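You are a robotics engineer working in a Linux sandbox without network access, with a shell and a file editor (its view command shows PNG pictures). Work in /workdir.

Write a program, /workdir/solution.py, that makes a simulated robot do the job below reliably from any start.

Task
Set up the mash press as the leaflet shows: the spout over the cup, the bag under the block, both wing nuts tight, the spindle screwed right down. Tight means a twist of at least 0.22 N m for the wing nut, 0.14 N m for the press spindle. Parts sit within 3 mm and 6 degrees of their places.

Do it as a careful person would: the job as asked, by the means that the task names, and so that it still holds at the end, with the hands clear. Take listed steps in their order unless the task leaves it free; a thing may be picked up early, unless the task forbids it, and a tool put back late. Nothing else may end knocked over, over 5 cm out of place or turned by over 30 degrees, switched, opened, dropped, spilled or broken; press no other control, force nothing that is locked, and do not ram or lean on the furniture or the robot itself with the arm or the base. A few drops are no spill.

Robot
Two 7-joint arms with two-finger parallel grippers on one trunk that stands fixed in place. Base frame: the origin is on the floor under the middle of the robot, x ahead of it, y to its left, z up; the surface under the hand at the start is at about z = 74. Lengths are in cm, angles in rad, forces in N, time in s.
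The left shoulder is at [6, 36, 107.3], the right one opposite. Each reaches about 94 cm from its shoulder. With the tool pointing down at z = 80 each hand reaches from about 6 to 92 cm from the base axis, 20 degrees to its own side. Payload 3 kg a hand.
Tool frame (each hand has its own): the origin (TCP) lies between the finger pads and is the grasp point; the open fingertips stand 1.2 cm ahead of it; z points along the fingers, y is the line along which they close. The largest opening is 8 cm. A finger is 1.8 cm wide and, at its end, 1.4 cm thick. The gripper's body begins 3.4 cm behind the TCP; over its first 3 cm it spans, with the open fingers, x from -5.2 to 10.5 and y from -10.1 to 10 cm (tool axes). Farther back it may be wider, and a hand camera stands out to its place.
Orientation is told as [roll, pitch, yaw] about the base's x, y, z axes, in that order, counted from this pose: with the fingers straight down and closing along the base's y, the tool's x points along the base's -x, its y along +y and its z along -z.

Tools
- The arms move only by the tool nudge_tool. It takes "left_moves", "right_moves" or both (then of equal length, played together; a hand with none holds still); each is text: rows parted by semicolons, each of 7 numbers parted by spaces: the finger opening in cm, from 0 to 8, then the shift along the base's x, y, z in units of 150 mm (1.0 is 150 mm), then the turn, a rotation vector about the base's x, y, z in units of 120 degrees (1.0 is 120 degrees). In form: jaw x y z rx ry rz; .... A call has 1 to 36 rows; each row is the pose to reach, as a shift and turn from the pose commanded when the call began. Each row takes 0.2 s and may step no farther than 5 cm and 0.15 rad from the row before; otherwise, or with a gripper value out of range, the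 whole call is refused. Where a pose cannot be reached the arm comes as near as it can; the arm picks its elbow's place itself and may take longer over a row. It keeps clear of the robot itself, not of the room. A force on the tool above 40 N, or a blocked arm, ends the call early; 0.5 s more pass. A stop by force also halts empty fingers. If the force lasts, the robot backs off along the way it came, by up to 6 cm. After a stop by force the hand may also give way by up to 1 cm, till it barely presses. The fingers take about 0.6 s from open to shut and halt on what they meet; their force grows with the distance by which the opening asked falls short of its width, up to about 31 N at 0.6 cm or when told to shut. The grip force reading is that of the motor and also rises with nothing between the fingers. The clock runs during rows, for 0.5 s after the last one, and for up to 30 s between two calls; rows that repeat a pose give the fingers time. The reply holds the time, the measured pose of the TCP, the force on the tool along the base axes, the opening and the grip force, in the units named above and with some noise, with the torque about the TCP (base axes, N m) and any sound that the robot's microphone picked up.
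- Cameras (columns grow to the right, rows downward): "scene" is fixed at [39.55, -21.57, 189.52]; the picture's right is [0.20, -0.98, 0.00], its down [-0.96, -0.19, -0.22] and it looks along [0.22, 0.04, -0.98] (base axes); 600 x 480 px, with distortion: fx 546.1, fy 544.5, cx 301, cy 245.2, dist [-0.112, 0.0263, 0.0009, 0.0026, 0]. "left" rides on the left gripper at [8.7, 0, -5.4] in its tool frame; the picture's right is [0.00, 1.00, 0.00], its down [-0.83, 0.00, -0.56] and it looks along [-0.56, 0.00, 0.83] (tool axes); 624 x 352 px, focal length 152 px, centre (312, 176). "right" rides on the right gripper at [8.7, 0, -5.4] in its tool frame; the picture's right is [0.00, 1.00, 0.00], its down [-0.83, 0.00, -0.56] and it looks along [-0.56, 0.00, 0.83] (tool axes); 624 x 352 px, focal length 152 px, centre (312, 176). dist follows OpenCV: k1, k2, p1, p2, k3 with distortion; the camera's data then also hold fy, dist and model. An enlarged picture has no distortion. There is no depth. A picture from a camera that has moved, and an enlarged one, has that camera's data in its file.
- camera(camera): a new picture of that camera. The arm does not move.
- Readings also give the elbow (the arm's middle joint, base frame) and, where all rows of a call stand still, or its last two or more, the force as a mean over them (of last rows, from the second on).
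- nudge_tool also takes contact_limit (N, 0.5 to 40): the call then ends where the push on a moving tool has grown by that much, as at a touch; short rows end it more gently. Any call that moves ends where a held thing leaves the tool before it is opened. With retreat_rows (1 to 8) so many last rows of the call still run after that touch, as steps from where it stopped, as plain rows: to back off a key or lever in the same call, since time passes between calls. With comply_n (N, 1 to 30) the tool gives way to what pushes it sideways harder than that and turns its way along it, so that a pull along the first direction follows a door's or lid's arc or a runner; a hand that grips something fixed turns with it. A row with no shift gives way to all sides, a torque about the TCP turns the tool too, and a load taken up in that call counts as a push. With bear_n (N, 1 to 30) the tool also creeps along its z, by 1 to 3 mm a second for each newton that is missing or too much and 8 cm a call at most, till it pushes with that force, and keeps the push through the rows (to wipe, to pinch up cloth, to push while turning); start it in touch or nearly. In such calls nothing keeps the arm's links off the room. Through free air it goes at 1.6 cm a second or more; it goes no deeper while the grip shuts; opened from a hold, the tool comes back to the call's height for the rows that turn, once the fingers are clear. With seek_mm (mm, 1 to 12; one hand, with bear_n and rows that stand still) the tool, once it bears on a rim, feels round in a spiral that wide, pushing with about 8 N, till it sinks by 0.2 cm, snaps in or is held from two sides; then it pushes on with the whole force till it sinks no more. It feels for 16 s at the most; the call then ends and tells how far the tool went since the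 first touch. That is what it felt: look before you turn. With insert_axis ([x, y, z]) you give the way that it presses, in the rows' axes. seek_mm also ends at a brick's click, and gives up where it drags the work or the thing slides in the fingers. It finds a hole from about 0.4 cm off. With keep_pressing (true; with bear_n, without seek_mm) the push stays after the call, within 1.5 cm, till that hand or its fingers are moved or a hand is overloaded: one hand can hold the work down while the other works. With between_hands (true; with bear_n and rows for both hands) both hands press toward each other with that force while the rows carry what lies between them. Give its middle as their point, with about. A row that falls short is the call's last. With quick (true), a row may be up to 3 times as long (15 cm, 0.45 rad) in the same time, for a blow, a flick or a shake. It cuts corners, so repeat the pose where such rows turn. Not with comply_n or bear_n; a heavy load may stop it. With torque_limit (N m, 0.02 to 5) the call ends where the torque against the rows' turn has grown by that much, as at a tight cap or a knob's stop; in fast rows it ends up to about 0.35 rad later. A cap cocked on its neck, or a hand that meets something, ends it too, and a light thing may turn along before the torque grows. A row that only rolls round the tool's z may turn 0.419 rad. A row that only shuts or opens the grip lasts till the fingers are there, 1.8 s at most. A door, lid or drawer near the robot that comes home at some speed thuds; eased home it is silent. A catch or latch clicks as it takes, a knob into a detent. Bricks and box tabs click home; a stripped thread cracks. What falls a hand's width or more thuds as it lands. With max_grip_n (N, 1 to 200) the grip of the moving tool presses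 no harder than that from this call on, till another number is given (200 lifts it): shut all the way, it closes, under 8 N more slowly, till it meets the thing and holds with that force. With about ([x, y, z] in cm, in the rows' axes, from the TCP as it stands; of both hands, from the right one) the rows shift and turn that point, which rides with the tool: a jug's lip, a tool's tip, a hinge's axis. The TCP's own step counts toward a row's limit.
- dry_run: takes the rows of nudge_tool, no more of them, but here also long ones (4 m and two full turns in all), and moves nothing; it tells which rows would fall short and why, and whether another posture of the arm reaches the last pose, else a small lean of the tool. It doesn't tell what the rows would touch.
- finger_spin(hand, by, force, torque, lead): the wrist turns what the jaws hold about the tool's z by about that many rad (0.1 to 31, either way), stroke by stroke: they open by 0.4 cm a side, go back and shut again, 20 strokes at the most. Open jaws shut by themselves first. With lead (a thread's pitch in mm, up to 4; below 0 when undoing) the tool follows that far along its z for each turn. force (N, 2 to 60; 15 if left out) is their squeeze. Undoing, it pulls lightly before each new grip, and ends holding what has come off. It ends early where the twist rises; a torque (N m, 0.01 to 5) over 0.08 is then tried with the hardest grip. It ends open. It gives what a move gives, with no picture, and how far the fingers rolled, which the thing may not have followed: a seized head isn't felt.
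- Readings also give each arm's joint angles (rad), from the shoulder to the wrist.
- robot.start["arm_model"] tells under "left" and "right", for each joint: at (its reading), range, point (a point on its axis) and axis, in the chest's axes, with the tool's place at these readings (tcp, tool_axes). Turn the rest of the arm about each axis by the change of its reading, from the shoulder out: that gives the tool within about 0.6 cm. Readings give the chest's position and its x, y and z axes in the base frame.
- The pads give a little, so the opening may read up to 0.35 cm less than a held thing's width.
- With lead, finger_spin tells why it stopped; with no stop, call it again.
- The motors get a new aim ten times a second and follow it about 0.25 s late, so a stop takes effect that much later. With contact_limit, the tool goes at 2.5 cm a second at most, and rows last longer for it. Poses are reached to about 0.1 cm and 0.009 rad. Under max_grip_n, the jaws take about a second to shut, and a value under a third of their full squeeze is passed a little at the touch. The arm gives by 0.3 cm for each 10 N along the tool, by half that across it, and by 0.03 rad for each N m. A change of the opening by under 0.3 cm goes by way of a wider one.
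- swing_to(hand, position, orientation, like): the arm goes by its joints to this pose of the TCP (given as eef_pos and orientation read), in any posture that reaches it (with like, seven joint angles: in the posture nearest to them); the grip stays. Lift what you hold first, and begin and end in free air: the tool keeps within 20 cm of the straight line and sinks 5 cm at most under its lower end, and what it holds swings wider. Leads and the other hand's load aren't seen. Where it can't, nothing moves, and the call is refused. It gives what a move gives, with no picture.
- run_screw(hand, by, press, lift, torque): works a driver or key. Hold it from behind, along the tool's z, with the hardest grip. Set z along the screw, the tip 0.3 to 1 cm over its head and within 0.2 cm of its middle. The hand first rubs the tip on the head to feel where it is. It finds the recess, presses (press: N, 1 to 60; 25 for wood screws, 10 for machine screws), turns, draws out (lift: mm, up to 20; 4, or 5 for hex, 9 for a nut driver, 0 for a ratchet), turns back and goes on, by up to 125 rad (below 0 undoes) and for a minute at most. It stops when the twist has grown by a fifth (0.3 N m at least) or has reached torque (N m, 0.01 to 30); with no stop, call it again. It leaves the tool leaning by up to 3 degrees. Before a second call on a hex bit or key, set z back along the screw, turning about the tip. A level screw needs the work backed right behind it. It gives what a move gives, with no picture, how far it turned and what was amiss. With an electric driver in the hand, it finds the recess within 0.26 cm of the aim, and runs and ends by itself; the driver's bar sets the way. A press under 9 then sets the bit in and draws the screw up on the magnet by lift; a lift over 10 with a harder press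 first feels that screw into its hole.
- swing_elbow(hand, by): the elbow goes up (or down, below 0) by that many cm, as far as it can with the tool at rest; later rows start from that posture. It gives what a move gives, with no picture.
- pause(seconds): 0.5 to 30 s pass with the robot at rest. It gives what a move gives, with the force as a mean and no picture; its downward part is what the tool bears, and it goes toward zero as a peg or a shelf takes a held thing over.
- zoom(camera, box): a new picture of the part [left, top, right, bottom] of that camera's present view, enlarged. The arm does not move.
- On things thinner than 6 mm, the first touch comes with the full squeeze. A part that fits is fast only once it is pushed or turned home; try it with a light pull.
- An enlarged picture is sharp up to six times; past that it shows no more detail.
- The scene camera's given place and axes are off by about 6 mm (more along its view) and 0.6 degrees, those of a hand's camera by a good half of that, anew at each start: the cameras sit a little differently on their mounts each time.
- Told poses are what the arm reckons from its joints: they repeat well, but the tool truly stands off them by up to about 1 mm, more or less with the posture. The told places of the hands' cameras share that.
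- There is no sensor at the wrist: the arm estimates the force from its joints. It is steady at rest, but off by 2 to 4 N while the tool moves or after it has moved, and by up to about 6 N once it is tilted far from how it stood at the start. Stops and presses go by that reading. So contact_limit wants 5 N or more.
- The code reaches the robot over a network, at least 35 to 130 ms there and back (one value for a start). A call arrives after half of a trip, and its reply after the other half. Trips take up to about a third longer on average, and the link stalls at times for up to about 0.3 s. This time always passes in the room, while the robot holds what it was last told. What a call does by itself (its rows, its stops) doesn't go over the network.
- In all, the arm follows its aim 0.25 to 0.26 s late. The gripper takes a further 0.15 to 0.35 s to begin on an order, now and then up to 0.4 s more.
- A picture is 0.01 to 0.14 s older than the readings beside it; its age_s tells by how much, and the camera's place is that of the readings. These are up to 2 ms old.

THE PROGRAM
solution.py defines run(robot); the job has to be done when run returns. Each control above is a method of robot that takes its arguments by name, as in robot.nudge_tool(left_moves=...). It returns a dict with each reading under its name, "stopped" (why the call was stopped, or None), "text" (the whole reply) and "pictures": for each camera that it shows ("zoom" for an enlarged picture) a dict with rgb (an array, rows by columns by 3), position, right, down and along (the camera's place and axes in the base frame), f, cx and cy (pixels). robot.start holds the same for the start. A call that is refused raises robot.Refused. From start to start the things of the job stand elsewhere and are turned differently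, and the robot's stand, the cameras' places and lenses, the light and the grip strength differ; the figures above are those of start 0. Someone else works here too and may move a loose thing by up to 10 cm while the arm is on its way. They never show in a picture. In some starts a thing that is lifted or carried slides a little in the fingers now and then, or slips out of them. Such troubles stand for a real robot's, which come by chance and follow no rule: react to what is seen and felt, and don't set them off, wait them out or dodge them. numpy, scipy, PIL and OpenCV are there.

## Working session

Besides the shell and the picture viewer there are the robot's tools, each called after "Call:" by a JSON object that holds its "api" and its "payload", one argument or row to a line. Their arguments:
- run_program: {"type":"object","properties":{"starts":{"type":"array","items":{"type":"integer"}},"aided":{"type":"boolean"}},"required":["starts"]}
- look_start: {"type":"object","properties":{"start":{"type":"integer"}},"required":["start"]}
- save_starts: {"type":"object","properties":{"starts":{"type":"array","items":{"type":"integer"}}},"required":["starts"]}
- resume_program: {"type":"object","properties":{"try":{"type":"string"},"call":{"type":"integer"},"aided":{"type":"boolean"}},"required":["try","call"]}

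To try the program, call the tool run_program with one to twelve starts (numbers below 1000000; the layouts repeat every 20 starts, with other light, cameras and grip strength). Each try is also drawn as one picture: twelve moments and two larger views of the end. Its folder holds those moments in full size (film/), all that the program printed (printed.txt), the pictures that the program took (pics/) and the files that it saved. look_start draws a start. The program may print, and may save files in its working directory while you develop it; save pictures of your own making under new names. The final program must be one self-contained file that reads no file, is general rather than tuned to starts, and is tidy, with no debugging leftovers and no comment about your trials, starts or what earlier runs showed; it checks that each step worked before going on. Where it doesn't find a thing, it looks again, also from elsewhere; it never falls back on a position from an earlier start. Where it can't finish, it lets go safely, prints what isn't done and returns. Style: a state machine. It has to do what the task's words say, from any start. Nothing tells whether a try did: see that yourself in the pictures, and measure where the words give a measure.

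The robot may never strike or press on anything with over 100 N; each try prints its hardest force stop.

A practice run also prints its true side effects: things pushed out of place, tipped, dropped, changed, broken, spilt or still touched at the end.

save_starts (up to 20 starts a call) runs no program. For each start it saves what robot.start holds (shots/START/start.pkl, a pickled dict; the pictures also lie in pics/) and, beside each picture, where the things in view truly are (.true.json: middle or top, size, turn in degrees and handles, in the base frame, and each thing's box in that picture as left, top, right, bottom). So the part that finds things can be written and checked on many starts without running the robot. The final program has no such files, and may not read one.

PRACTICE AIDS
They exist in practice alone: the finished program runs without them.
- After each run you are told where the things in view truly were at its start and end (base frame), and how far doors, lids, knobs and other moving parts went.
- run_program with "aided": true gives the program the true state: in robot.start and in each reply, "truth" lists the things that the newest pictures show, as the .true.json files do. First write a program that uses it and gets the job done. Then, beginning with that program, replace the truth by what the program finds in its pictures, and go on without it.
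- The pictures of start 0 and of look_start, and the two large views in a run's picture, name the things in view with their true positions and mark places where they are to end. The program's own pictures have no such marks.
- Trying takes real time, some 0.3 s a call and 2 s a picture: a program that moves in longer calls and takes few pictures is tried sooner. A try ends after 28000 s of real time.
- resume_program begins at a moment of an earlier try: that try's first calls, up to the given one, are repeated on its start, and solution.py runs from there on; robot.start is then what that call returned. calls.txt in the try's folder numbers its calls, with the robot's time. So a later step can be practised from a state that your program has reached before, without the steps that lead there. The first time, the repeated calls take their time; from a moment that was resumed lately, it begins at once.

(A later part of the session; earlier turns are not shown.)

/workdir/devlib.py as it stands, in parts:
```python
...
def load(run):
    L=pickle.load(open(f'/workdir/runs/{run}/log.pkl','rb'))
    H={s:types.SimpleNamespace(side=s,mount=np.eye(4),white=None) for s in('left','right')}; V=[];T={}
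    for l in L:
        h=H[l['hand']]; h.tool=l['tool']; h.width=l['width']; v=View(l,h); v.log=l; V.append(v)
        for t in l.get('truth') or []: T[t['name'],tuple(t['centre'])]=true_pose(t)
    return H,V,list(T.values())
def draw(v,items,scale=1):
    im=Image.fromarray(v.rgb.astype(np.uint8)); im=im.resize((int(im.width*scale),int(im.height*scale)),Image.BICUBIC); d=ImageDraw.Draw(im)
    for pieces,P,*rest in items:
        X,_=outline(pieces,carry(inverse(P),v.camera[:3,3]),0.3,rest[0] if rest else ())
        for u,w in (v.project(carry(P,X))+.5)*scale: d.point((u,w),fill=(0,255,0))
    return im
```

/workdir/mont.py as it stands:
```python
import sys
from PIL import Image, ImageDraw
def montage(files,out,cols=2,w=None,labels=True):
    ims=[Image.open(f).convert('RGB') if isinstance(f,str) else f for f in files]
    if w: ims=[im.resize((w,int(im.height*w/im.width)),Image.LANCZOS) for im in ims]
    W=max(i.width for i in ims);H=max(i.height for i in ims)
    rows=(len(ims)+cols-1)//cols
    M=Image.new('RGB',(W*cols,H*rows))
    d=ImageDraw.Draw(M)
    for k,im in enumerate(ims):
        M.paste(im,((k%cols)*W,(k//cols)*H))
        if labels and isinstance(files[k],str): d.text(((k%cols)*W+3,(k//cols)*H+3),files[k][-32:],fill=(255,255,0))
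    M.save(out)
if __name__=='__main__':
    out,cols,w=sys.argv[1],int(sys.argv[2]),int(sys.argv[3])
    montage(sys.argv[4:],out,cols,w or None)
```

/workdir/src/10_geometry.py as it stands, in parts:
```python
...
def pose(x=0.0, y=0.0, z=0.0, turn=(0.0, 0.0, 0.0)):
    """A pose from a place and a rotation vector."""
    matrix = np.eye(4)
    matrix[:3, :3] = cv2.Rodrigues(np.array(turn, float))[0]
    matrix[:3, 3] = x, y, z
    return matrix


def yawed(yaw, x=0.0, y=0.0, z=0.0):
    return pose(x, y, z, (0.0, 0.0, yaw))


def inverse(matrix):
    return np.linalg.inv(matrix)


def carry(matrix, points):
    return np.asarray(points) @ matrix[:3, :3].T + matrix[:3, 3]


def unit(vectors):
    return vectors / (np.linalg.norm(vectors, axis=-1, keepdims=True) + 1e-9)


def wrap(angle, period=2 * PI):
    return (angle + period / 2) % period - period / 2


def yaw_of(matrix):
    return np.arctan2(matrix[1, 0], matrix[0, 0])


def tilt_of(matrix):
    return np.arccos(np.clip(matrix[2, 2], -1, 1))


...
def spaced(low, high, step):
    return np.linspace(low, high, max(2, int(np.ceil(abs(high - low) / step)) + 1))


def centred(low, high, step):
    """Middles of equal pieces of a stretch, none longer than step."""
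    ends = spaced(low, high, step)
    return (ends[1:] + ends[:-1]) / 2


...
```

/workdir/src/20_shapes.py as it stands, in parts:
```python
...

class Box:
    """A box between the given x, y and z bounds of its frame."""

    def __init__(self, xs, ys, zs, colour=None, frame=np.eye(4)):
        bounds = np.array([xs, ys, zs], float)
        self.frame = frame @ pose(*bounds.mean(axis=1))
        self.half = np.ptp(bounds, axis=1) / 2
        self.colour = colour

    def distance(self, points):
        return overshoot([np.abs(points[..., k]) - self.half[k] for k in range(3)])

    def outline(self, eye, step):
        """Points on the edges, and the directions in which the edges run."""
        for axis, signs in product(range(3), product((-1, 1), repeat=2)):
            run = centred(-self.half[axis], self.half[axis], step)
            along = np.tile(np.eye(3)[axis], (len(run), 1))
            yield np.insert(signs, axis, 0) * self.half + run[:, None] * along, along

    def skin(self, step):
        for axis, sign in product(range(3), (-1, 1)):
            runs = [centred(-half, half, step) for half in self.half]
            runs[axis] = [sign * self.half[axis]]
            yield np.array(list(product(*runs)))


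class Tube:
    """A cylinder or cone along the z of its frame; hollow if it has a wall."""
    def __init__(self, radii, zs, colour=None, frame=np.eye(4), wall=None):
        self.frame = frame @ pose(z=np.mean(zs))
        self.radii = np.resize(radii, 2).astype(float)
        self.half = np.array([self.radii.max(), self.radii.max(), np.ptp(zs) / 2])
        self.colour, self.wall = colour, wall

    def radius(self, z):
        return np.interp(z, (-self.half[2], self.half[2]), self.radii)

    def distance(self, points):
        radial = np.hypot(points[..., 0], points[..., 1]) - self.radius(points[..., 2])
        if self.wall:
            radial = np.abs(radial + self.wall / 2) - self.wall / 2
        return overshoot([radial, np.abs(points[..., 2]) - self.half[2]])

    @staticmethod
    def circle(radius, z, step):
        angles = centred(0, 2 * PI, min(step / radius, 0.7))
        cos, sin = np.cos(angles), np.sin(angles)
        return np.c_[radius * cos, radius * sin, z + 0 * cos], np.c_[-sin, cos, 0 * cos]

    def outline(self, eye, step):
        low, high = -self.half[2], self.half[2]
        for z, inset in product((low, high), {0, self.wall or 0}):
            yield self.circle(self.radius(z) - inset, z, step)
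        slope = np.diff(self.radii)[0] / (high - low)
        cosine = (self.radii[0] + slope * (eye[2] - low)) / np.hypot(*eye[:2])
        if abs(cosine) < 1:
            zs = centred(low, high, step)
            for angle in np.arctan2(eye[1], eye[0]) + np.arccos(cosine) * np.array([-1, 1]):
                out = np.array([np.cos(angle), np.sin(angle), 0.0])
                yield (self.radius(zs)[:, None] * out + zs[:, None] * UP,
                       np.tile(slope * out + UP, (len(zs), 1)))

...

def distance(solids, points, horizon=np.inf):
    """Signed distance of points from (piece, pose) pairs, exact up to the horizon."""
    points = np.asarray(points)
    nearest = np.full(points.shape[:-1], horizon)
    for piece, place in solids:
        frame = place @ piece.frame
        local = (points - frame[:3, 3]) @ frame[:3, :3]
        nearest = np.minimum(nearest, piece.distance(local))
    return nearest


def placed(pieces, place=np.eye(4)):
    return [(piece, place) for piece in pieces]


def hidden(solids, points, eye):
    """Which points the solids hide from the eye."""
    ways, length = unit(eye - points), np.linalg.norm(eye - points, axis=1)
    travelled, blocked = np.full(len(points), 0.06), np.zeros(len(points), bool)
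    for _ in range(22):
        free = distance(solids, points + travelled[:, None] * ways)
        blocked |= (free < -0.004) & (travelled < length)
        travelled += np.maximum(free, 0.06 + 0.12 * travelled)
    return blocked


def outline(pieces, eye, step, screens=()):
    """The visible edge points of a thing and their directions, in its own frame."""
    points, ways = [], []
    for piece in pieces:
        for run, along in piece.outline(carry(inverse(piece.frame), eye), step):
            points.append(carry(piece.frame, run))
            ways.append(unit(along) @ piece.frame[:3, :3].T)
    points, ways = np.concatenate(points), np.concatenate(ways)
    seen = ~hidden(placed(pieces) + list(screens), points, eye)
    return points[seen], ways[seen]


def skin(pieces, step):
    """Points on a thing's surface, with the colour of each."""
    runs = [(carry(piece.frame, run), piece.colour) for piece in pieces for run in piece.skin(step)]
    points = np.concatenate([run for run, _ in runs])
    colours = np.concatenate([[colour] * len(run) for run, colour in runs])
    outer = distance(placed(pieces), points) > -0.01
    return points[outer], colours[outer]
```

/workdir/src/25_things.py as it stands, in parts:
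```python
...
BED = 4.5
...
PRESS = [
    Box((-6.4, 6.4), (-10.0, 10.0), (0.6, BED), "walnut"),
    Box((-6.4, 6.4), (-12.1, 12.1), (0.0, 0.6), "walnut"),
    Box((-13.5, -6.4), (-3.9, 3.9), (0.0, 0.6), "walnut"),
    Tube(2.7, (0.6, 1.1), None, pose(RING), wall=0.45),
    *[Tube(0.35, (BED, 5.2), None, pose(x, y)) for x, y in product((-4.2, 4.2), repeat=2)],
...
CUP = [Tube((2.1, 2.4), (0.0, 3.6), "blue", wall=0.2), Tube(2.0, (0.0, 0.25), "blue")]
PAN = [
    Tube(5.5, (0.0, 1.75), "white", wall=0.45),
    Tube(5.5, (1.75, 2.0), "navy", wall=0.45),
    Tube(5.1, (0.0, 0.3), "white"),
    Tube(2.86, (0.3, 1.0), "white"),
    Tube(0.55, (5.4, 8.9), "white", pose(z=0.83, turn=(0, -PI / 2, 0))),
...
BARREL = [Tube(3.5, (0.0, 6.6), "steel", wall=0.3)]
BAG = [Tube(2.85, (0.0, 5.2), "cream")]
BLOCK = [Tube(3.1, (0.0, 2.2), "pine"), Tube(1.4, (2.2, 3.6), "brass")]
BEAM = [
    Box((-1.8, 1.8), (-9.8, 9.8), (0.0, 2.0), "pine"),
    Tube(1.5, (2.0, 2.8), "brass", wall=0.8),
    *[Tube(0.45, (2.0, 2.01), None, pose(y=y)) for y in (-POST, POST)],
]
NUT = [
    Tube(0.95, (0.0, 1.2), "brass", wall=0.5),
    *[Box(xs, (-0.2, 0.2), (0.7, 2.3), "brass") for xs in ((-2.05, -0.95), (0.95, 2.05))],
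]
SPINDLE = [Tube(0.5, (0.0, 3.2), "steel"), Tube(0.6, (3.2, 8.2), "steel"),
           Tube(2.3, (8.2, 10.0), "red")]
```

```bash
cd /workdir; python3 - <<'EOF'
s=open('src/20_shapes.py').read()
s=s.replace('''    def outline(self, eye, step):
        """Points on the edges''','''    def blocks(self, starts, ways):
        """Which of the stretches from starts to starts + ways pass through it."""
        ends = [slab(starts[:, k], ways[:, k], self.half[k] - SKIN) for k in range(3)]
        return (np.max([0 * ways[:, 0]] + [first for first, _ in ends], axis=0)
                < np.min([last for _, last in ends], axis=0).clip(max=1))

    def outline(self, eye, step):
        """Points on the edges''')
s=s.replace('''    @staticmethod
    def circle''','''    def passage(self, starts, ways, inset):
        """Where the stretches enter and leave the endless cone, taken thinner by inset."""
        radius = self.radii.mean() - inset + self.slope * starts[:, 2]
        growth = self.slope * ways[:, 2]
        a = np.maximum(ways[:, 0] ** 2 + ways[:, 1] ** 2 - growth ** 2, 1e-6)
        b = starts[:, 0] * ways[:, 0] + starts[:, 1] * ways[:, 1] - radius * growth
        c = starts[:, 0] ** 2 + starts[:, 1] ** 2 - radius ** 2
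        root = np.sqrt(np.maximum(b * b - a * c, 0))
        return (-b - root) / a, (-b + root) / a

    def blocks(self, starts, ways):
        first, last = slab(starts[:, 2], ways[:, 2], self.half[2] - SKIN)
        enter, leave = self.passage(starts, ways, SKIN)
        first, last = np.maximum(first, enter).clip(min=0), np.minimum(last, leave).clip(max=1)
        if not self.wall:
            return first < last
        enter, leave = self.passage(starts, ways, self.wall - SKIN)
        return (first < last) & ((first < enter) | (last > leave))

    @staticmethod
    def circle''')
s=s.replace('''        self.colour, self.wall = colour, wall
''','''        self.slope = (self.radii[1] - self.radii[0]) / np.ptp(zs)
        self.colour, self.wall = colour, wall
''')
s=s.replace('''        slope = np.diff(self.radii)[0] / (high - low)
        cosine = (self.radii[0] + slope * (eye[2] - low))''','''        cosine = (self.radii.mean() + self.slope * eye[2])''').replace("np.tile(slope * out","np.tile(self.slope * out")
s=s.replace('''class Box:''','''SKIN = 0.004


def slab(starts, ways, half):
    """Where stretches enter and leave the space within half of a plane."""
    ways = np.where(np.abs(ways) < 1e-9, 1e-9, ways)
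    middle, spread = -starts / ways, half / np.abs(ways)
    return middle - spread, middle + spread


class Box:''')
a=s.index('def distance(solids'); 
s=s[:a]+'''def placed(pieces, place=np.eye(4)):
    """Solids: pieces with the frames that they have where their thing stands."""
    return [(piece, place @ piece.frame) for piece in pieces]


def distance(solids, points):
    """Signed distance of the points from the nearest solid."""
    nearest = np.full(points.shape[:-1], 99.0)
    for piece, frame in solids:
        nearest = np.minimum(nearest, piece.distance((points - frame[:3, 3]) @ frame[:3, :3]))
    return nearest


def hidden(solids, points, eye):
    """Which points the solids hide from the eye."""
    blocked = np.zeros(len(points), bool)
    for piece, frame in solids:
        starts = (points - frame[:3, 3]) @ frame[:3, :3]
        blocked |= piece.blocks(starts, (eye - points) @ frame[:3, :3])
    return blocked


def outline(solids, eye, step):
    """Points on the edges and contours of the solids, and the directions in which these run."""
    points, ways = [], []
    for piece, frame in solids:
        for run, along in piece.outline((eye - frame[:3, 3]) @ frame[:3, :3], step):
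            points.append(carry(frame, run))
            ways.append(unit(along) @ frame[:3, :3].T)
    return np.concatenate(points), np.concatenate(ways)


def skin(pieces, step):
    """Points on a thing's surface, with the colour of each."""
    runs = [(carry(piece.frame, run), piece.colour) for piece in pieces for run in piece.skin(step)]
    points = np.concatenate([run for run, _ in runs])
    colours = np.concatenate([[colour] * len(run) for run, colour in runs])
    outer = distance(placed(pieces), points) > -SKIN
    return points[outer], colours[outer]


'''
open('src/20_shapes.py','w').write(s)
EOF
cat >> src/25_things.py <<'EOF'
def gripper(opening):
    """The hand in its tool frame: two fingers of three pieces each, then its body and camera."""
    pieces = []
    for side, (inner, outer, zs) in product((-1, 1), ((0.0, 1.4, (-0.5, 1.2)), (0.2, 2.1, (-1.6, -0.5)),
                                                      (0.8, 2.6, (-3.4, -1.6)))):
        pieces.append(Box((-0.9, 0.9), sorted(side * (opening / 2 + y) for y in (inner, outer)), zs))
    return pieces + [
        Box((-2.2, 2.2), (-10.2, 10.2), (-6.0, -3.4)),
        Box((-3.2, 3.2), (-10.2, 10.2), (-10.4, -6.0)),
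        Box((-5.2, -2.9), (-1.6, 1.6), (-8.2, -3.8)),
        Box((3.2, 9.0), (-1.3, 1.3), (-10.4, -7.0)),
        Box((7.0, 10.9), (-1.3, 1.3), (-8.1, -4.5)),
    ]


@dataclass
class Kind:
    """A kind of thing: its shape and what it is found by."""
    pieces: list
    mark: tuple                 # colour, place and radius of a patch that stands out
    period: float = 0.0         # the turn about its z after which it looks the same; 0 if round
    rests: tuple = (np.eye(4),)  # the ways in which it can lie on the table

    def __post_init__(self):
        self.size = max(2 * piece.half.max() for piece in self.pieces)
        self.skin, self.colours = skin(self.pieces, min(self.size / 9, 1.2))


def lying(pieces, tilt, spin=0.0):
    """The pose of a thing that rests on the table, tipped over about x by tilt."""
    tipped = pose(turn=(tilt, 0, 0)) @ yawed(spin)
    return pose(z=-carry(tipped, skin(pieces, 0.1)[0])[:, 2].min()) @ tipped


KINDS = {
    "press": Kind(PRESS, ("walnut", (0, 0, BED), 5.0), 2 * PI),
    "cup": Kind(CUP, ("blue", (0, 0, 2.4), 1.8)),
    "pan": Kind(PAN, ("navy", (0, 0, 2.0), 5.3), 2 * PI),
    "barrel": Kind(BARREL, ("dark", (0, 0, 6.0), 2.6)),
    "bag": Kind(BAG, ("cream", (0, 0, 5.0), 2.4)),
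    "block": Kind(BLOCK, ("brass", (0, 0, 3.4), 1.3)),
    "beam": Kind(BEAM, ("brass", (0, 0, 2.6), 1.3), PI),
    "nut": Kind(NUT, ("brass", (0, 0, 1.0), 0.9), PI),
    "spindle": Kind(SPINDLE, ("red", (0, 0, 9.1), 1.3), 2 * PI,
                    (lying(SPINDLE, np.radians(79.5)),)),
}


EOF
cat > src/30_view.py <<'EOF'
# -------------------------------------------------------------------------------------- vision

# Redness, yellowness and lightness against the table's grey: usual values and their spread.
COLOURS = {
    "blue": ((-0.65, -0.40, -0.5), (0.30, 0.16, 0.9)),
    "navy": ((-0.05, -0.22, -0.2), (0.07, 0.09, 0.6)),
    "red": ((0.90, 0.03, -0.5), (0.28, 0.12, 0.9)),
    "brass": ((0.26, 0.90, -0.3), (0.12, 0.30, 0.9)),
    "pine": ((0.20, 0.33, -0.1), (0.06, 0.09, 0.7)),
    "walnut": ((0.30, 0.17, -0.5), (0.10, 0.08, 0.6)),
    "cream": ((0.05, 0.14, 0.1), (0.04, 0.045, 0.45)),
    "white": ((0.01, 0.02, 0.35), (0.05, 0.06, 0.35)),
    "steel": ((0.00, -0.01, -0.5), (0.05, 0.06, 0.6)),
    "dark": ((0.00, -0.01, -1.3), (0.07, 0.07, 0.45)),
    "table": ((0.00, 0.00, -0.15), (0.05, 0.055, 0.55)),
}


def sample(image, pixels):
    """Values of an image between its pixels; 0 outside."""
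    flat = pixels.reshape(-1, 2).astype(np.float32).clip(-1e4, 1e4)
    padded = np.resize(flat, (len(flat) // 1024 + 1, 1024, 2))
    values = cv2.remap(image, padded, None, cv2.INTER_LINEAR).reshape(-1, *image.shape[2:])
    return values[:len(flat)].reshape(*pixels.shape[:-1], *image.shape[2:])


class View:
    """One picture of a hand camera."""

    def __init__(self, picture, hand):
        self.hand, self.tool = hand, hand.tool
        self.fingers = placed(gripper(hand.width + 0.0)[:7], self.tool)
        self.rgb = picture["rgb"].astype(np.float32)
        self.focal = picture["f"]
        self.centre = np.array([picture["cx"], picture["cy"]]) - 0.5
        axes = np.array([picture[name] for name in ("right", "down", "along")]).T
        self.told = pose(*picture["position"], Rotation.from_matrix(axes).as_rotvec())
        self.cache = {}

    @property
    def camera(self):
        return self.told @ self.hand.mount

    def project(self, points, camera=None):
        camera = self.camera if camera is None else camera
        local = (points - camera[:3, 3]) @ camera[:3, :3]
        return self.centre + self.focal * local[..., :2] / np.maximum(local[..., 2:], 0.01)

    def scale(self, point):
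        """Pixels for each cm at that point."""
        return self.focal / max((point - self.camera[:3, 3]) @ self.camera[:3, 2], 1.0)

    def sees(self, points, screens=()):
        pixels = self.project(points)
        inside = np.all((pixels > 3) & (pixels < np.array(self.rgb.shape[1::-1]) - 4), axis=-1)
        return inside & ~hidden([*screens, *self.fingers], points, self.camera[:3, 3])

    def likeness(self, colour):
        """How well each pixel fits the colour, from 0 to 1."""
        if "tones" not in self.cache:
            logs = np.log(cv2.GaussianBlur(self.rgb, (0, 0), 0.8) / self.hand.white + 0.05)
            self.cache["tones"] = logs @ np.array([[1, 0, 1 / 3], [-1, 1, 1 / 3], [0, -1, 1 / 3]])
        if colour not in self.cache:
            usual, spread = COLOURS[colour]
            misfit = (((self.cache["tones"] - usual) / spread) ** 2).sum(axis=-1)
            self.cache[colour] = np.exp(-(misfit / 4) ** 2).astype(np.float32)
        return self.cache[colour]

    def contrast(self, pixels, normals, blur):
        """How strongly the picture changes across, and not along, lines with these normals."""
        blur = round(blur * 2) / 2
        if blur not in self.cache:
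            smooth = cv2.GaussianBlur(self.rgb, (0, 0), blur * 0.9)
            level = cv2.GaussianBlur(self.rgb.mean(axis=2), (0, 0), 5 * blur) + 25
            dy, dx = np.array(np.gradient(smooth, axis=(0, 1))) * (blur / level)[..., None]
            self.cache[blur] = np.dstack([(dx * dx - dy * dy).mean(2), (2 * dx * dy).mean(2)])
        tensor = sample(self.cache[blur], pixels)
        x, y = normals[..., 0], normals[..., 1]
        return np.sqrt(np.maximum(tensor[..., 0] * (x * x - y * y) + tensor[..., 1] * 2 * x * y, 0))


def sureness(contrast):
    return contrast ** 2 / (contrast ** 2 + 0.025 ** 2)


class Trace:
    """The outline that a thing would have in a view, and the edges found near it."""

    def __init__(self, view, kind, place, screens):
        self.view = view
        solids = placed(kind.pieces, place)
        self.scale = view.scale(carry(place, kind.mark[1]))
        self.blur = max(1.0, 0.035 * self.scale)
        points, ways = outline(solids, view.camera[:3, 3], kind.size / 28)
        seen = view.sees(points, [*solids, *screens])
        points, ways = points[seen], ways[seen]
        self.points = carry(inverse(place), points)
        self.pixels = view.project(points)
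        self.normals = unit(view.project(points + 0.01 * ways) - self.pixels)[:, ::-1] * (1, -1)

    def agreement(self, shifts=np.zeros((1, 2)), blur=1.0):
        """The share of the outline that lies on edges, for each shift of it in the picture."""
        pixels = self.pixels + shifts[:, None]
        return sureness(self.view.contrast(pixels, self.normals, blur * self.blur)).mean(axis=1)

    def slide(self, slack):
        """Shifts the whole outline by up to slack cm to where it fits best."""
        for blur in (2.0, 1.0):
            run = spaced(-slack * self.scale, slack * self.scale, blur * self.blur)
            shifts = np.array(list(product(run, run)))
            self.pixels = self.pixels + shifts[np.argmax(self.agreement(shifts, blur))]
            slack = 2.5 * self.blur / self.scale

    def snap(self, reach):
        """Moves each point to the clearest edge within reach cm across the outline."""
        reach = max(reach * self.scale, 1.8 * self.blur)
        run = spaced(-reach, reach, self.blur / 2)
        pixels = self.pixels[:, None] + run[:, None] * self.normals[:, None]
        profile = self.view.contrast(pixels, self.normals[:, None], self.blur)
        before, middle, after = profile[:, :-2], profile[:, 1:-1], profile[:, 2:]
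        merit = np.where((middle >= before) & (middle > after), middle, 0)
        best = np.argmax(merit * np.exp(-(run[1:-1] / reach) ** 2), axis=1)[:, None]
        before, middle, after, merit = (np.take_along_axis(values, best, 1)[:, 0]
                                        for values in (before, middle, after, merit))
        between = (after - before) / np.maximum(4 * middle - 2 * before - 2 * after, 1e-9)
        across = run[1:-1][best[:, 0]] + between.clip(-0.5, 0.5) * (run[1] - run[0])
        self.pixels = self.pixels + across[:, None] * self.normals
        self.weights = sureness(merit)

    def misfit(self, place, mount):
        pixels = self.view.project(carry(place, self.points), self.view.told @ mount)
        return ((pixels - self.pixels) * self.normals).sum(axis=1) / self.blur


def traces(views, kind, place, screens):
    found = [Trace(view, kind, place, screens) for view in views]
    return [trace for trace in found if len(trace.points) >= 12]


ON_TABLE = (3.0, 3.0, 0.0, 0.0, 0.0, 1.0)


def refine(views, kind, start, screens=(), slack=0.5, play=ON_TABLE, frame=None, mount_of=None):
    """Fits a thing's outline to the pictures and returns its pose.

    play tells how far it may shift along and turn about the axes of frame. With mount_of, the
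    seat of that hand's camera is fitted along with it.
    """
    frame = pose(*start[:3, 3]) if frame is None else frame
    spread = np.r_[play, np.array([0.4, 0.4, 0.4, 0.008, 0.008, 0.008]) * bool(mount_of)]
    free = np.flatnonzero(spread)
    values = np.zeros(12)
    if mount_of:
        values[6:] = *mount_of.mount[:3, 3], *cv2.Rodrigues(mount_of.mount[:3, :3])[0][:, 0]
    held = inverse(frame) @ start

    def place_at(values):
        return frame @ pose(*values[:3], values[3:6]) @ held

    def misfits(values):
        place, mount = place_at(values), pose(*values[6:9], values[9:])
        return np.concatenate([
            trace.misfit(place, mount if trace.view.hand is mount_of else trace.view.hand.mount)
            for trace in found])

    for reach in (0.3, 0.2, 0.1, 0.1):
        found = traces(views, kind, place_at(values), screens)
        if not found:
            break
        for trace in found:
            if slack:
                trace.slide(slack)
            trace.snap(reach)
        slack = 0
        trust = np.concatenate([trace.weights * 60 / (len(trace.points) + 40) for trace in found])
        for softness in (3.0, 1.5, 0.7):
            misfit = misfits(values)
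            slopes = np.array([(misfits(values + 1e-4 * np.eye(12)[k]) - misfit) / 1e-4 for k in free])
            weighted = slopes * trust / (1 + (misfit / (softness + 3 * np.median(abs(misfit)))) ** 2)
            prior = 1 / spread[free] ** 2
            values[free] -= np.linalg.solve(weighted @ slopes.T + np.diag(prior),
                                            weighted @ misfit + prior * values[free])
        if mount_of:
            mount_of.mount = pose(*values[6:9], values[9:])
    return place_at(values)


def colour_match(views, kind, place, screens=()):
    """The share of a thing's visible surface that has its colours, each colour counting alike."""
    points = carry(place, kind.skin)
    solids = [*placed(kind.pieces, place), *screens]
    shares = {colour: [] for colour in kind.colours if colour}
    for view in views:
        seen, pixels = view.sees(points, solids), view.project(points)
        for colour, values in shares.items():
            values.extend(sample(view.likeness(colour), pixels[seen & (kind.colours == colour)]))
    return np.mean([np.mean(values) for values in shares.values() if values] or [0.0])


def belief(views, kind, place, screens=()):
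    """How well a thing at this place explains the pictures, from 0 to 1."""
    found = traces(views, kind, place, screens)
    if not found:
        return 0.0
    edges = np.average([trace.agreement()[0] for trace in found],
                       weights=[len(trace.points) for trace in found])
    return np.sqrt(edges * colour_match(views, kind, place, screens))


CELL = 0.4
GRID = np.stack(np.meshgrid(np.arange(26, 110, CELL), np.arange(-76, 44, CELL), indexing="ij"), -1)


def from_above(views, colour, height):
    """For each view: how the colour lies in the plane at that height; NaN where it is unseen."""
    points = np.dstack([GRID, np.full(GRID.shape[:2], TABLE + height)]).reshape(-1, 3)
    maps = []
    for view in views:
        values = sample(view.likeness(colour), view.project(points))
        maps.append(np.where(view.sees(points), values, np.nan).reshape(GRID.shape[:2]))
    return np.array(maps)


def marks(views, kind, rest, count):
    """The places on the table where the kind's mark shows best."""
    colour, point, radius = kind.mark
    maps = from_above(views, colour, carry(rest, point)[2])
    shown = np.nansum(maps, axis=0) / (np.isfinite(maps).sum(axis=0) + 0.3)
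    run = np.arange(-2 * radius, 2 * radius + CELL / 2, CELL)
    spread = np.hypot(*np.meshgrid(run - run.mean(), run - run.mean()))
    inside = abs(spread - radius) < CELL if colour == "navy" else spread < radius
    around = (spread > 1.5 * radius) & (spread < 2 * radius)
    merit = cv2.filter2D(shown, -1, inside / inside.sum() - 0.7 * around / around.sum())
    peaks = (merit == ndimage.maximum_filter(merit, round(3.0 / CELL))) & (merit > 0.06)
    return GRID[peaks][np.argsort(-merit[peaks])[:count]]


def search(views, kind, screens=(), rests=None, count=8):
    """Where such a thing may lie on the table: (belief, pose) pairs, the best first."""
    results = []
    for rest in kind.rests if rests is None else rests:
        mark = carry(rest, kind.mark[1])
        period = kind.period if tilt_of(rest) < 0.1 else 2 * PI
        yaws = centred(0, period, min(0.3, 1.2 / kind.size)) if period else [0.0]
        for x, y in marks(views, kind, rest, count):
            spot = np.array([x, y, TABLE + mark[2]])
            near = sorted((view for view in views if view.sees(spot[None], screens)[0]),
                          key=lambda view: -view.scale(spot))[:4]
            places = [yawed(yaw, x, y, TABLE) @ pose(-mark[0], -mark[1]) @ rest for yaw in yaws]
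            place = max(places, key=lambda place: rough_belief(near[:2], kind, place))
            if colour_match(near, kind, place, screens) > 0.2:
                place = refine(near, kind, place, screens, slack=0.25 * kind.mark[2] + 0.3)
                results.append((belief(near, kind, place, screens), place))
    return sorted(results, key=lambda result: -result[0])


def rough_belief(views, kind, place):
    """Like belief, for a place that may be half a cm off."""
    edges = []
    for trace in traces(views, kind, place, ()):
        run = np.linspace(-0.45, 0.45, 5) * trace.scale
        edges.append(trace.agreement(np.array(list(product(run, run)))).max())
    return np.mean(edges or [0.0]) * (colour_match(views, kind, place) + 0.3)


def table_grey(views):
    """The colour in which a hand's camera shows the table."""
    points = np.array(list(product(range(40, 82), range(-50, 20), [TABLE])))
    return np.median(np.concatenate(
        [sample(view.rgb, view.project(points[view.sees(points)])) for view in views]), axis=0)


EOF
python3 - <<'EOF'
s=open('/workdir/devlib.py').read()
s=s[:s.index('def draw')]+'''def draw(v,items,scale=1):
    im=Image.fromarray(v.rgb.astype(np.uint8)); im=im.resize((int(im.width*scale),int(im.height*scale)),Image.BICUBIC); d=ImageDraw.Draw(im)
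    for kind,P,*rest in items:
        t=Trace(v,KINDS[kind] if isinstance(kind,str) else kind,P,rest[0] if rest else ())
        for u,w in (t.pixels+.5)*scale: d.rectangle((u-.5,w-.5,u+.5,w+.5),fill=(0,255,0))
    return im
def vec(P): return np.r_[P[:3,3],np.degrees(Rotation.from_matrix(P[:3,:3]).as_rotvec())]
'''
open('/workdir/devlib.py','w').write(s)
EOF
cat > t_det.py <<'EOF'
from devlib import *
ims=[]
for k in eval(sys.argv[1]):
    H,V,T=load(f'020_start{k}'); t0=time.time()
    for h in H.values(): h.white=table_grey([v for v in V if v.hand is h])
    R=[v for v in V if v.hand is H['right']]; Lf=[v for v in V if v.hand is H['left']]
    K=KINDS['press']; res=search(R,K,count=3); P=res[0][1]
    P=refine(R,K,P,slack=0.8,mount_of=H['right']); refine(Lf,K,P,slack=0.8,play=(0,)*6,mount_of=H['left'])
    print(k,'press',[round(r[0],2) for r in res],round(belief(R,K,P),2),vec(P)[[0,1,5]],'R',vec(H['right'].mount),'L',vec(H['left'].mount),f'{time.time()-t0:.1f}s')
    scr=placed(PRESS,P); items=[('press',P)]; line=''
    for n in list(KINDS)[1:]:
        t0=time.time(); res=search(V,KINDS[n],scr); c=2 if n=='nut' else 1
        line+=f' {n}'
        for b,Q in res[:c]:
            Tq=min((t for m,t in T if m==n),key=lambda t:np.linalg.norm(t[:3,3]-Q[:3,3]))
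            e=(Q-Tq)[:2,3]; a=np.degrees(wrap(yaw_of(Q)-yaw_of(Tq),KINDS[n].period)) if KINDS[n].period else 0
            line+=f' {b:.2f}({e[0]*10:.0f},{e[1]*10:.0f},{a:.0f})'; items.append((n,Q,scr))
        line+=f'/{res[c][0] if len(res)>c else 0:.2f} {time.time()-t0:.1f}s'
    print(line,flush=True)
    ims+=[draw(V[i],items,1.5) for i in (1,4,6,8)]
montage(ims[:4],'tmp/a.png',2)
EOF
python3 t_det.py "[4,0]"
```

```text
4 press [np.float64(0.43), np.float64(0.35)] 0.44 [ 67.15 -15.29   2.52] R [ 0.71 -0.4  -0.64 -1.46 -0.73 -0.14] L [-0.1   0.43  0.79  0.66 -0.22 -1.45] 8.7s
 cup 0.76(3,-3,0)/0.00 0.6s pan 0.61(1,0,3)/0.31 6.2s barrel 0.72(-1,1,0)/0.49 1.1s bag 0.50(-383,246,0)/0.49 0.8s block 0.74(4,2,0)/0.48 1.0s beam 0.60(3,1,1)/0.40 3.7s nut 0.64(170,-413,22) 0.58(165,-403,38)/0.54 1.8s spindle 0.65(-5,3,-4)/0.34 1.2s
0 press [np.float64(0.43), np.float64(0.38)] 0.42 [70.44 -9.51 28.23] R [ 0.52  0.67 -0.01  0.8  -0.3  -0.73] L [ 0.28  0.2  -0.05  0.4   0.1  -0.33] 8.7s
 cup 0.83(-1,-2,0)/0.00 0.6s pan 0.73(-2,-2,6)/0.33 5.4s barrel 0.83(2,0,0)/0.48 0.6s bag 0.69(-3,-0,0)/0.49 0.5s block 0.84(1,0,0)/0.49 0.8s beam 0.86(1,-3,0)/0.41 2.8s nut 0.67(348,-210,17) 0.60(1,-1,-0)/0.56 2.1s spindle 0.63(-8,-3,10)/0.36 1.2s
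```

View /workdir/tmp/a.png

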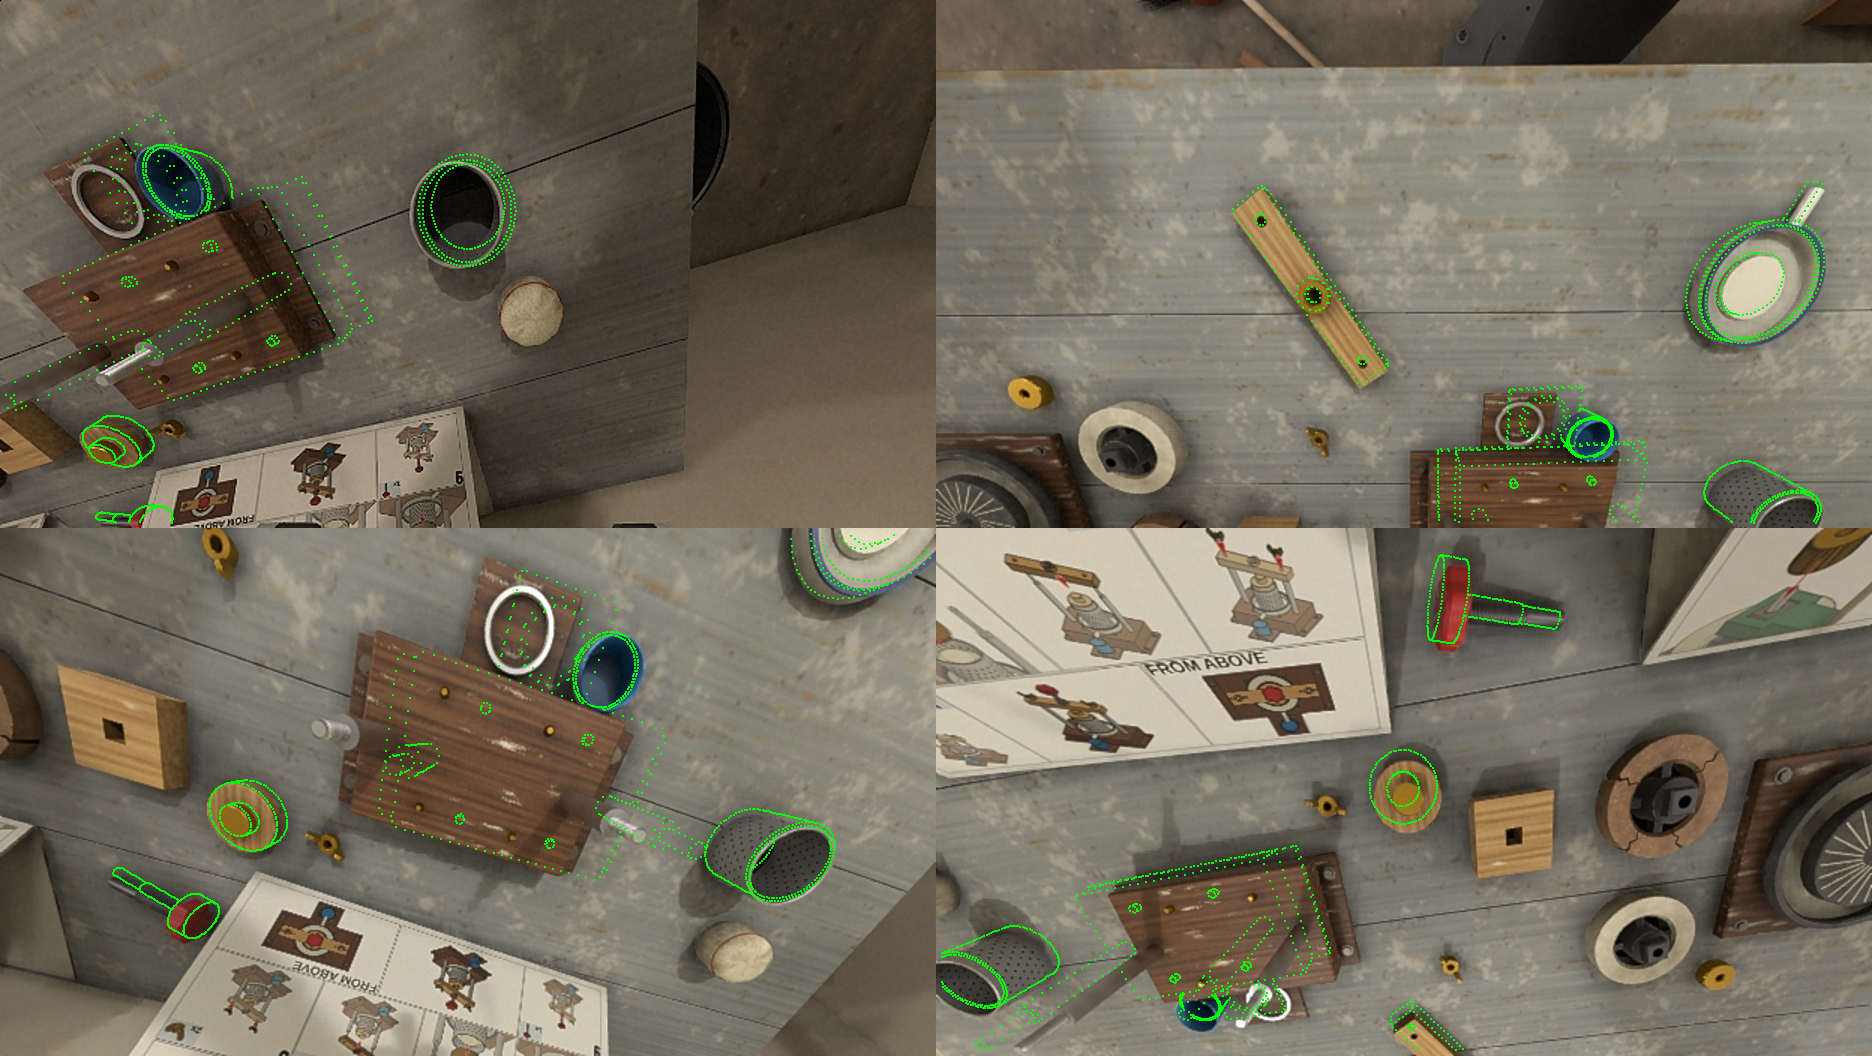

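```bash
cd /workdir; python3 - <<'EOF'
s=open('src/30_view.py').read()
a=s.index('def marks('); b=s.index('def rough_belief')
s=s[:a]+'''def guesses(views, kind, rest, screens):
    """Lists of poses, one for each spot where the kind's mark shows on the table."""
    middle = (rest @ kind.mark.frame)[:3, 3]
    maps = from_above(views, kind.mark.colour, middle[2], screens)
    shown = np.nansum(maps, axis=0) / (np.isfinite(maps).sum(axis=0) + 0.5)
    period = kind.period if tilt_of(rest) < 0.1 else 2 * PI
    yaws = centred(0, period, min(0.3, 1.2 / kind.size)) if period else [0.0]
    turned = [yawed(yaw) @ pose(*-middle[:2]) @ rest for yaw in yaws]
    count = int(np.linalg.norm(kind.mark.half) / CELL) + 5
    run = np.arange(-count, count + 1) * CELL
    patch = np.stack(np.meshgrid(run, run, middle[2:], indexing="ij"), -1)[:, :, 0]
    merits = []
    for place in turned:
        gap = distance(placed([kind.mark], place), patch)
        inside, around = gap < 0.1, (gap > 0.7) & (gap < 1.7)
        merits.append(cv2.filter2D(shown, -1, inside / inside.sum() - 0.7 * around / around.sum()))
    merits = np.array(merits)
    best = merits.max(axis=0)
    peaks = (best == ndimage.maximum_filter(best, 9)) & (best > max(0.08, 0.3 * best.max()))
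    for i, j in sorted(np.argwhere(peaks), key=lambda cell: -best[tuple(cell)])[:8]:
        yield [pose(*GRID[i, j], TABLE) @ place
               for place, merit in zip(turned, merits[:, i, j]) if merit > 0.85 * best[i, j]]


def search(views, kind, screens=(), rests=None):
    """Where such a thing may lie on the table: (belief, pose) pairs, the best first."""
    results = []
    for rest in kind.rests if rests is None else rests:
        for places in guesses(views, kind, rest, screens):
            spot = (places[0] @ kind.mark.frame)[:3, 3]
            near = sorted((view for view in views if view.sees(spot[None], screens)[0]),
                          key=lambda view: -view.scale(spot))[:4]
            if colour_match(near, kind, places[0], screens) > 0.15:
                place = max(places, key=lambda place: rough_belief(near[:3], kind, place))
                place = refine(near, kind, place, screens, slack=0.5 + 0.04 * kind.size)
                results.append((belief(near, kind, place, screens), place))
    return sorted(results, key=lambda result: -result[0])


'''+s[b:]
s=s.replace("def from_above(views, colour, height):","def from_above(views, colour, height, screens=()):")
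s=s.replace('''        maps.append(np.where(view.sees(points), values, np.nan).reshape(GRID.shape[:2]))
    return np.array(maps)''','''        maps.append(np.where(view.sees(points), values, np.nan).reshape(GRID.shape[:2]))
    taken = distance(screens, points).reshape(GRID.shape[:2]) < 0.3
    return np.where(taken, np.nan, maps)''')
s=s.replace("view.scale(carry(place, kind.mark[1]))","view.scale((place @ kind.mark.frame)[:3, 3])")
s=s.replace('''        return inside & ~hidden([*screens, *self.fingers], points, self.camera[:3, 3])''','''        inside[inside] = ~hidden([*screens, *self.fingers], points[inside], self.camera[:3, 3])
        return inside''').replace("hand.width + 0.0","hand.width")
open('src/30_view.py','w').write(s)
s=open('src/25_things.py').read()
a=s.index('KINDS = {')
s=s[:a]+'''KINDS = {
    "press": Kind(PRESS, Box((-6.4, 6.4), (-10.0, 10.0), (BED - 0.6, BED), "walnut"), 2 * PI),
    "cup": Kind(CUP, Tube(2.2, (2.0, 3.6), "blue")),
    "pan": Kind(PAN, PAN[1], 2 * PI),
    "barrel": Kind(BARREL, Tube(3.0, (6.0, 6.6), "dark")),
    "bag": Kind(BAG, Tube(2.7, (4.0, 5.2), "cream")),
    "block": Kind(BLOCK, BLOCK[1]),
    "beam": Kind(BEAM, BEAM[0], PI),
    "nut": Kind(NUT, Tube(0.95, (0.6, 1.4), "brass"), PI),
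    "spindle": Kind(SPINDLE, SPINDLE[2], 2 * PI, (lying(SPINDLE, np.radians(79.5)),)),
}


'''
s=s.replace("mark: tuple                 # colour, place and radius of a patch that stands out","mark: object                # a piece whose colour stands out")
open('src/25_things.py','w').write(s)
s=open('t_det.py').read().replace(",count=3","").replace("[round(r[0],2) for r in res]","np.array([r[0] for r in res])")
s=s.replace("items.append((n,Q,scr))","items.append((n,Q,scr)); scr=scr+placed(KINDS[n].pieces,Q)")
open('t_det.py','w').write(s)
EOF
python3 t_det.py "[4,0,1,5]"
```

```text
4 press [0.77 0.23] 0.79 [ 66.98 -18.94   0.04] R [ 0.28 -0.31 -0.2  -0.35 -0.35  0.16] L [ 0.09  0.18  0.07 -0.15  0.09 -0.21] 3.2s
 cup 0.85(-0,-1,0)/0.00 0.3s pan 0.80(1,1,0)/0.00 1.3s barrel 0.88(-0,-0,0)/0.51 0.8s bag 0.62(-2,0,0)/0.49 0.6s block 0.87(-1,-0,0)/0.52 0.8s beam 0.86(-0,1,0)/0.37 1.2s nut 0.68(153,-404,20) 0.66(-1,1,-0)/0.66 1.3s spindle 0.75(-9,1,-5)/0.00 0.5s
0 press [0.69 0.28 0.24 0.23 0.21] 0.75 [ 72.13 -14.11  -0.19] R [ 0.19  0.17 -0.35 -0.3  -0.23  0.25] L [-0.01 -0.22 -0.21 -0.39  0.39 -0.45] 6.3s
 cup 0.83(1,-2,0)/0.00 0.3s pan 0.80(1,0,0)/0.00 1.2s barrel 0.88(1,0,0)/0.50 0.7s bag 0.69(-3,-0,0)/0.53 0.6s block 0.86(0,-1,0)/0.51 0.8s beam 0.88(1,-1,-0)/0.35 1.3s nut 0.66(348,-216,8) 0.65(1,-2,0)/0.62 2.1s spindle 0.74(2,-1,-0)/0.00 0.6s
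1 press [0.71 0.29 0.24] 0.79 [ 66.95 -18.93   0.16] R [ 0.19 -0.23  0.06 -0.23  0.22 -0.33] L [-0.1   0.07  0.51 -0.13  0.22  0.19] 3.3s
 cup 0.79(-1,-0,0)/0.00 0.4s pan 0.82(-0,0,-0)/0.00 1.4s barrel 0.88(-2,-0,0)/0.49 0.8s bag 0.65(-2,0,0)/0.50 0.7s block 0.88(-1,-0,0)/0.52 1.0s beam 0.86(-0,-0,-0)/0.36 1.8s nut 0.66(442,-219,-83) 0.65(0,-1,-0)/0.63 2.2s spindle 0.71(-2,-2,3)/0.00 0.6s
5 press [0.73 0.29 0.24] 0.8 [ 67.03 -19.13  -0.01] R [ 0.16  0.01 -0.09 -0.12  0.2   0.09] L [-0.24 -0.22 -0.29  0.06 -0.31 -0.08] 3.1s
 cup 0.81(1,-1,0)/0.00 0.3s pan 0.81(0,0,0)/0.00 1.2s barrel 0.89(-0,-0,0)/0.53 0.7s bag 0.59(1,-1,0)/0.54 0.5s block 0.89(-1,-2,0)/0.48 0.8s beam 0.87(-0,-1,0)/0.37 1.4s nut 0.69(1,-1,0) 0.67(315,-214,-59)/0.67 1.5s spindle 0.74(-4,-2,3)/0.00 0.5s
```

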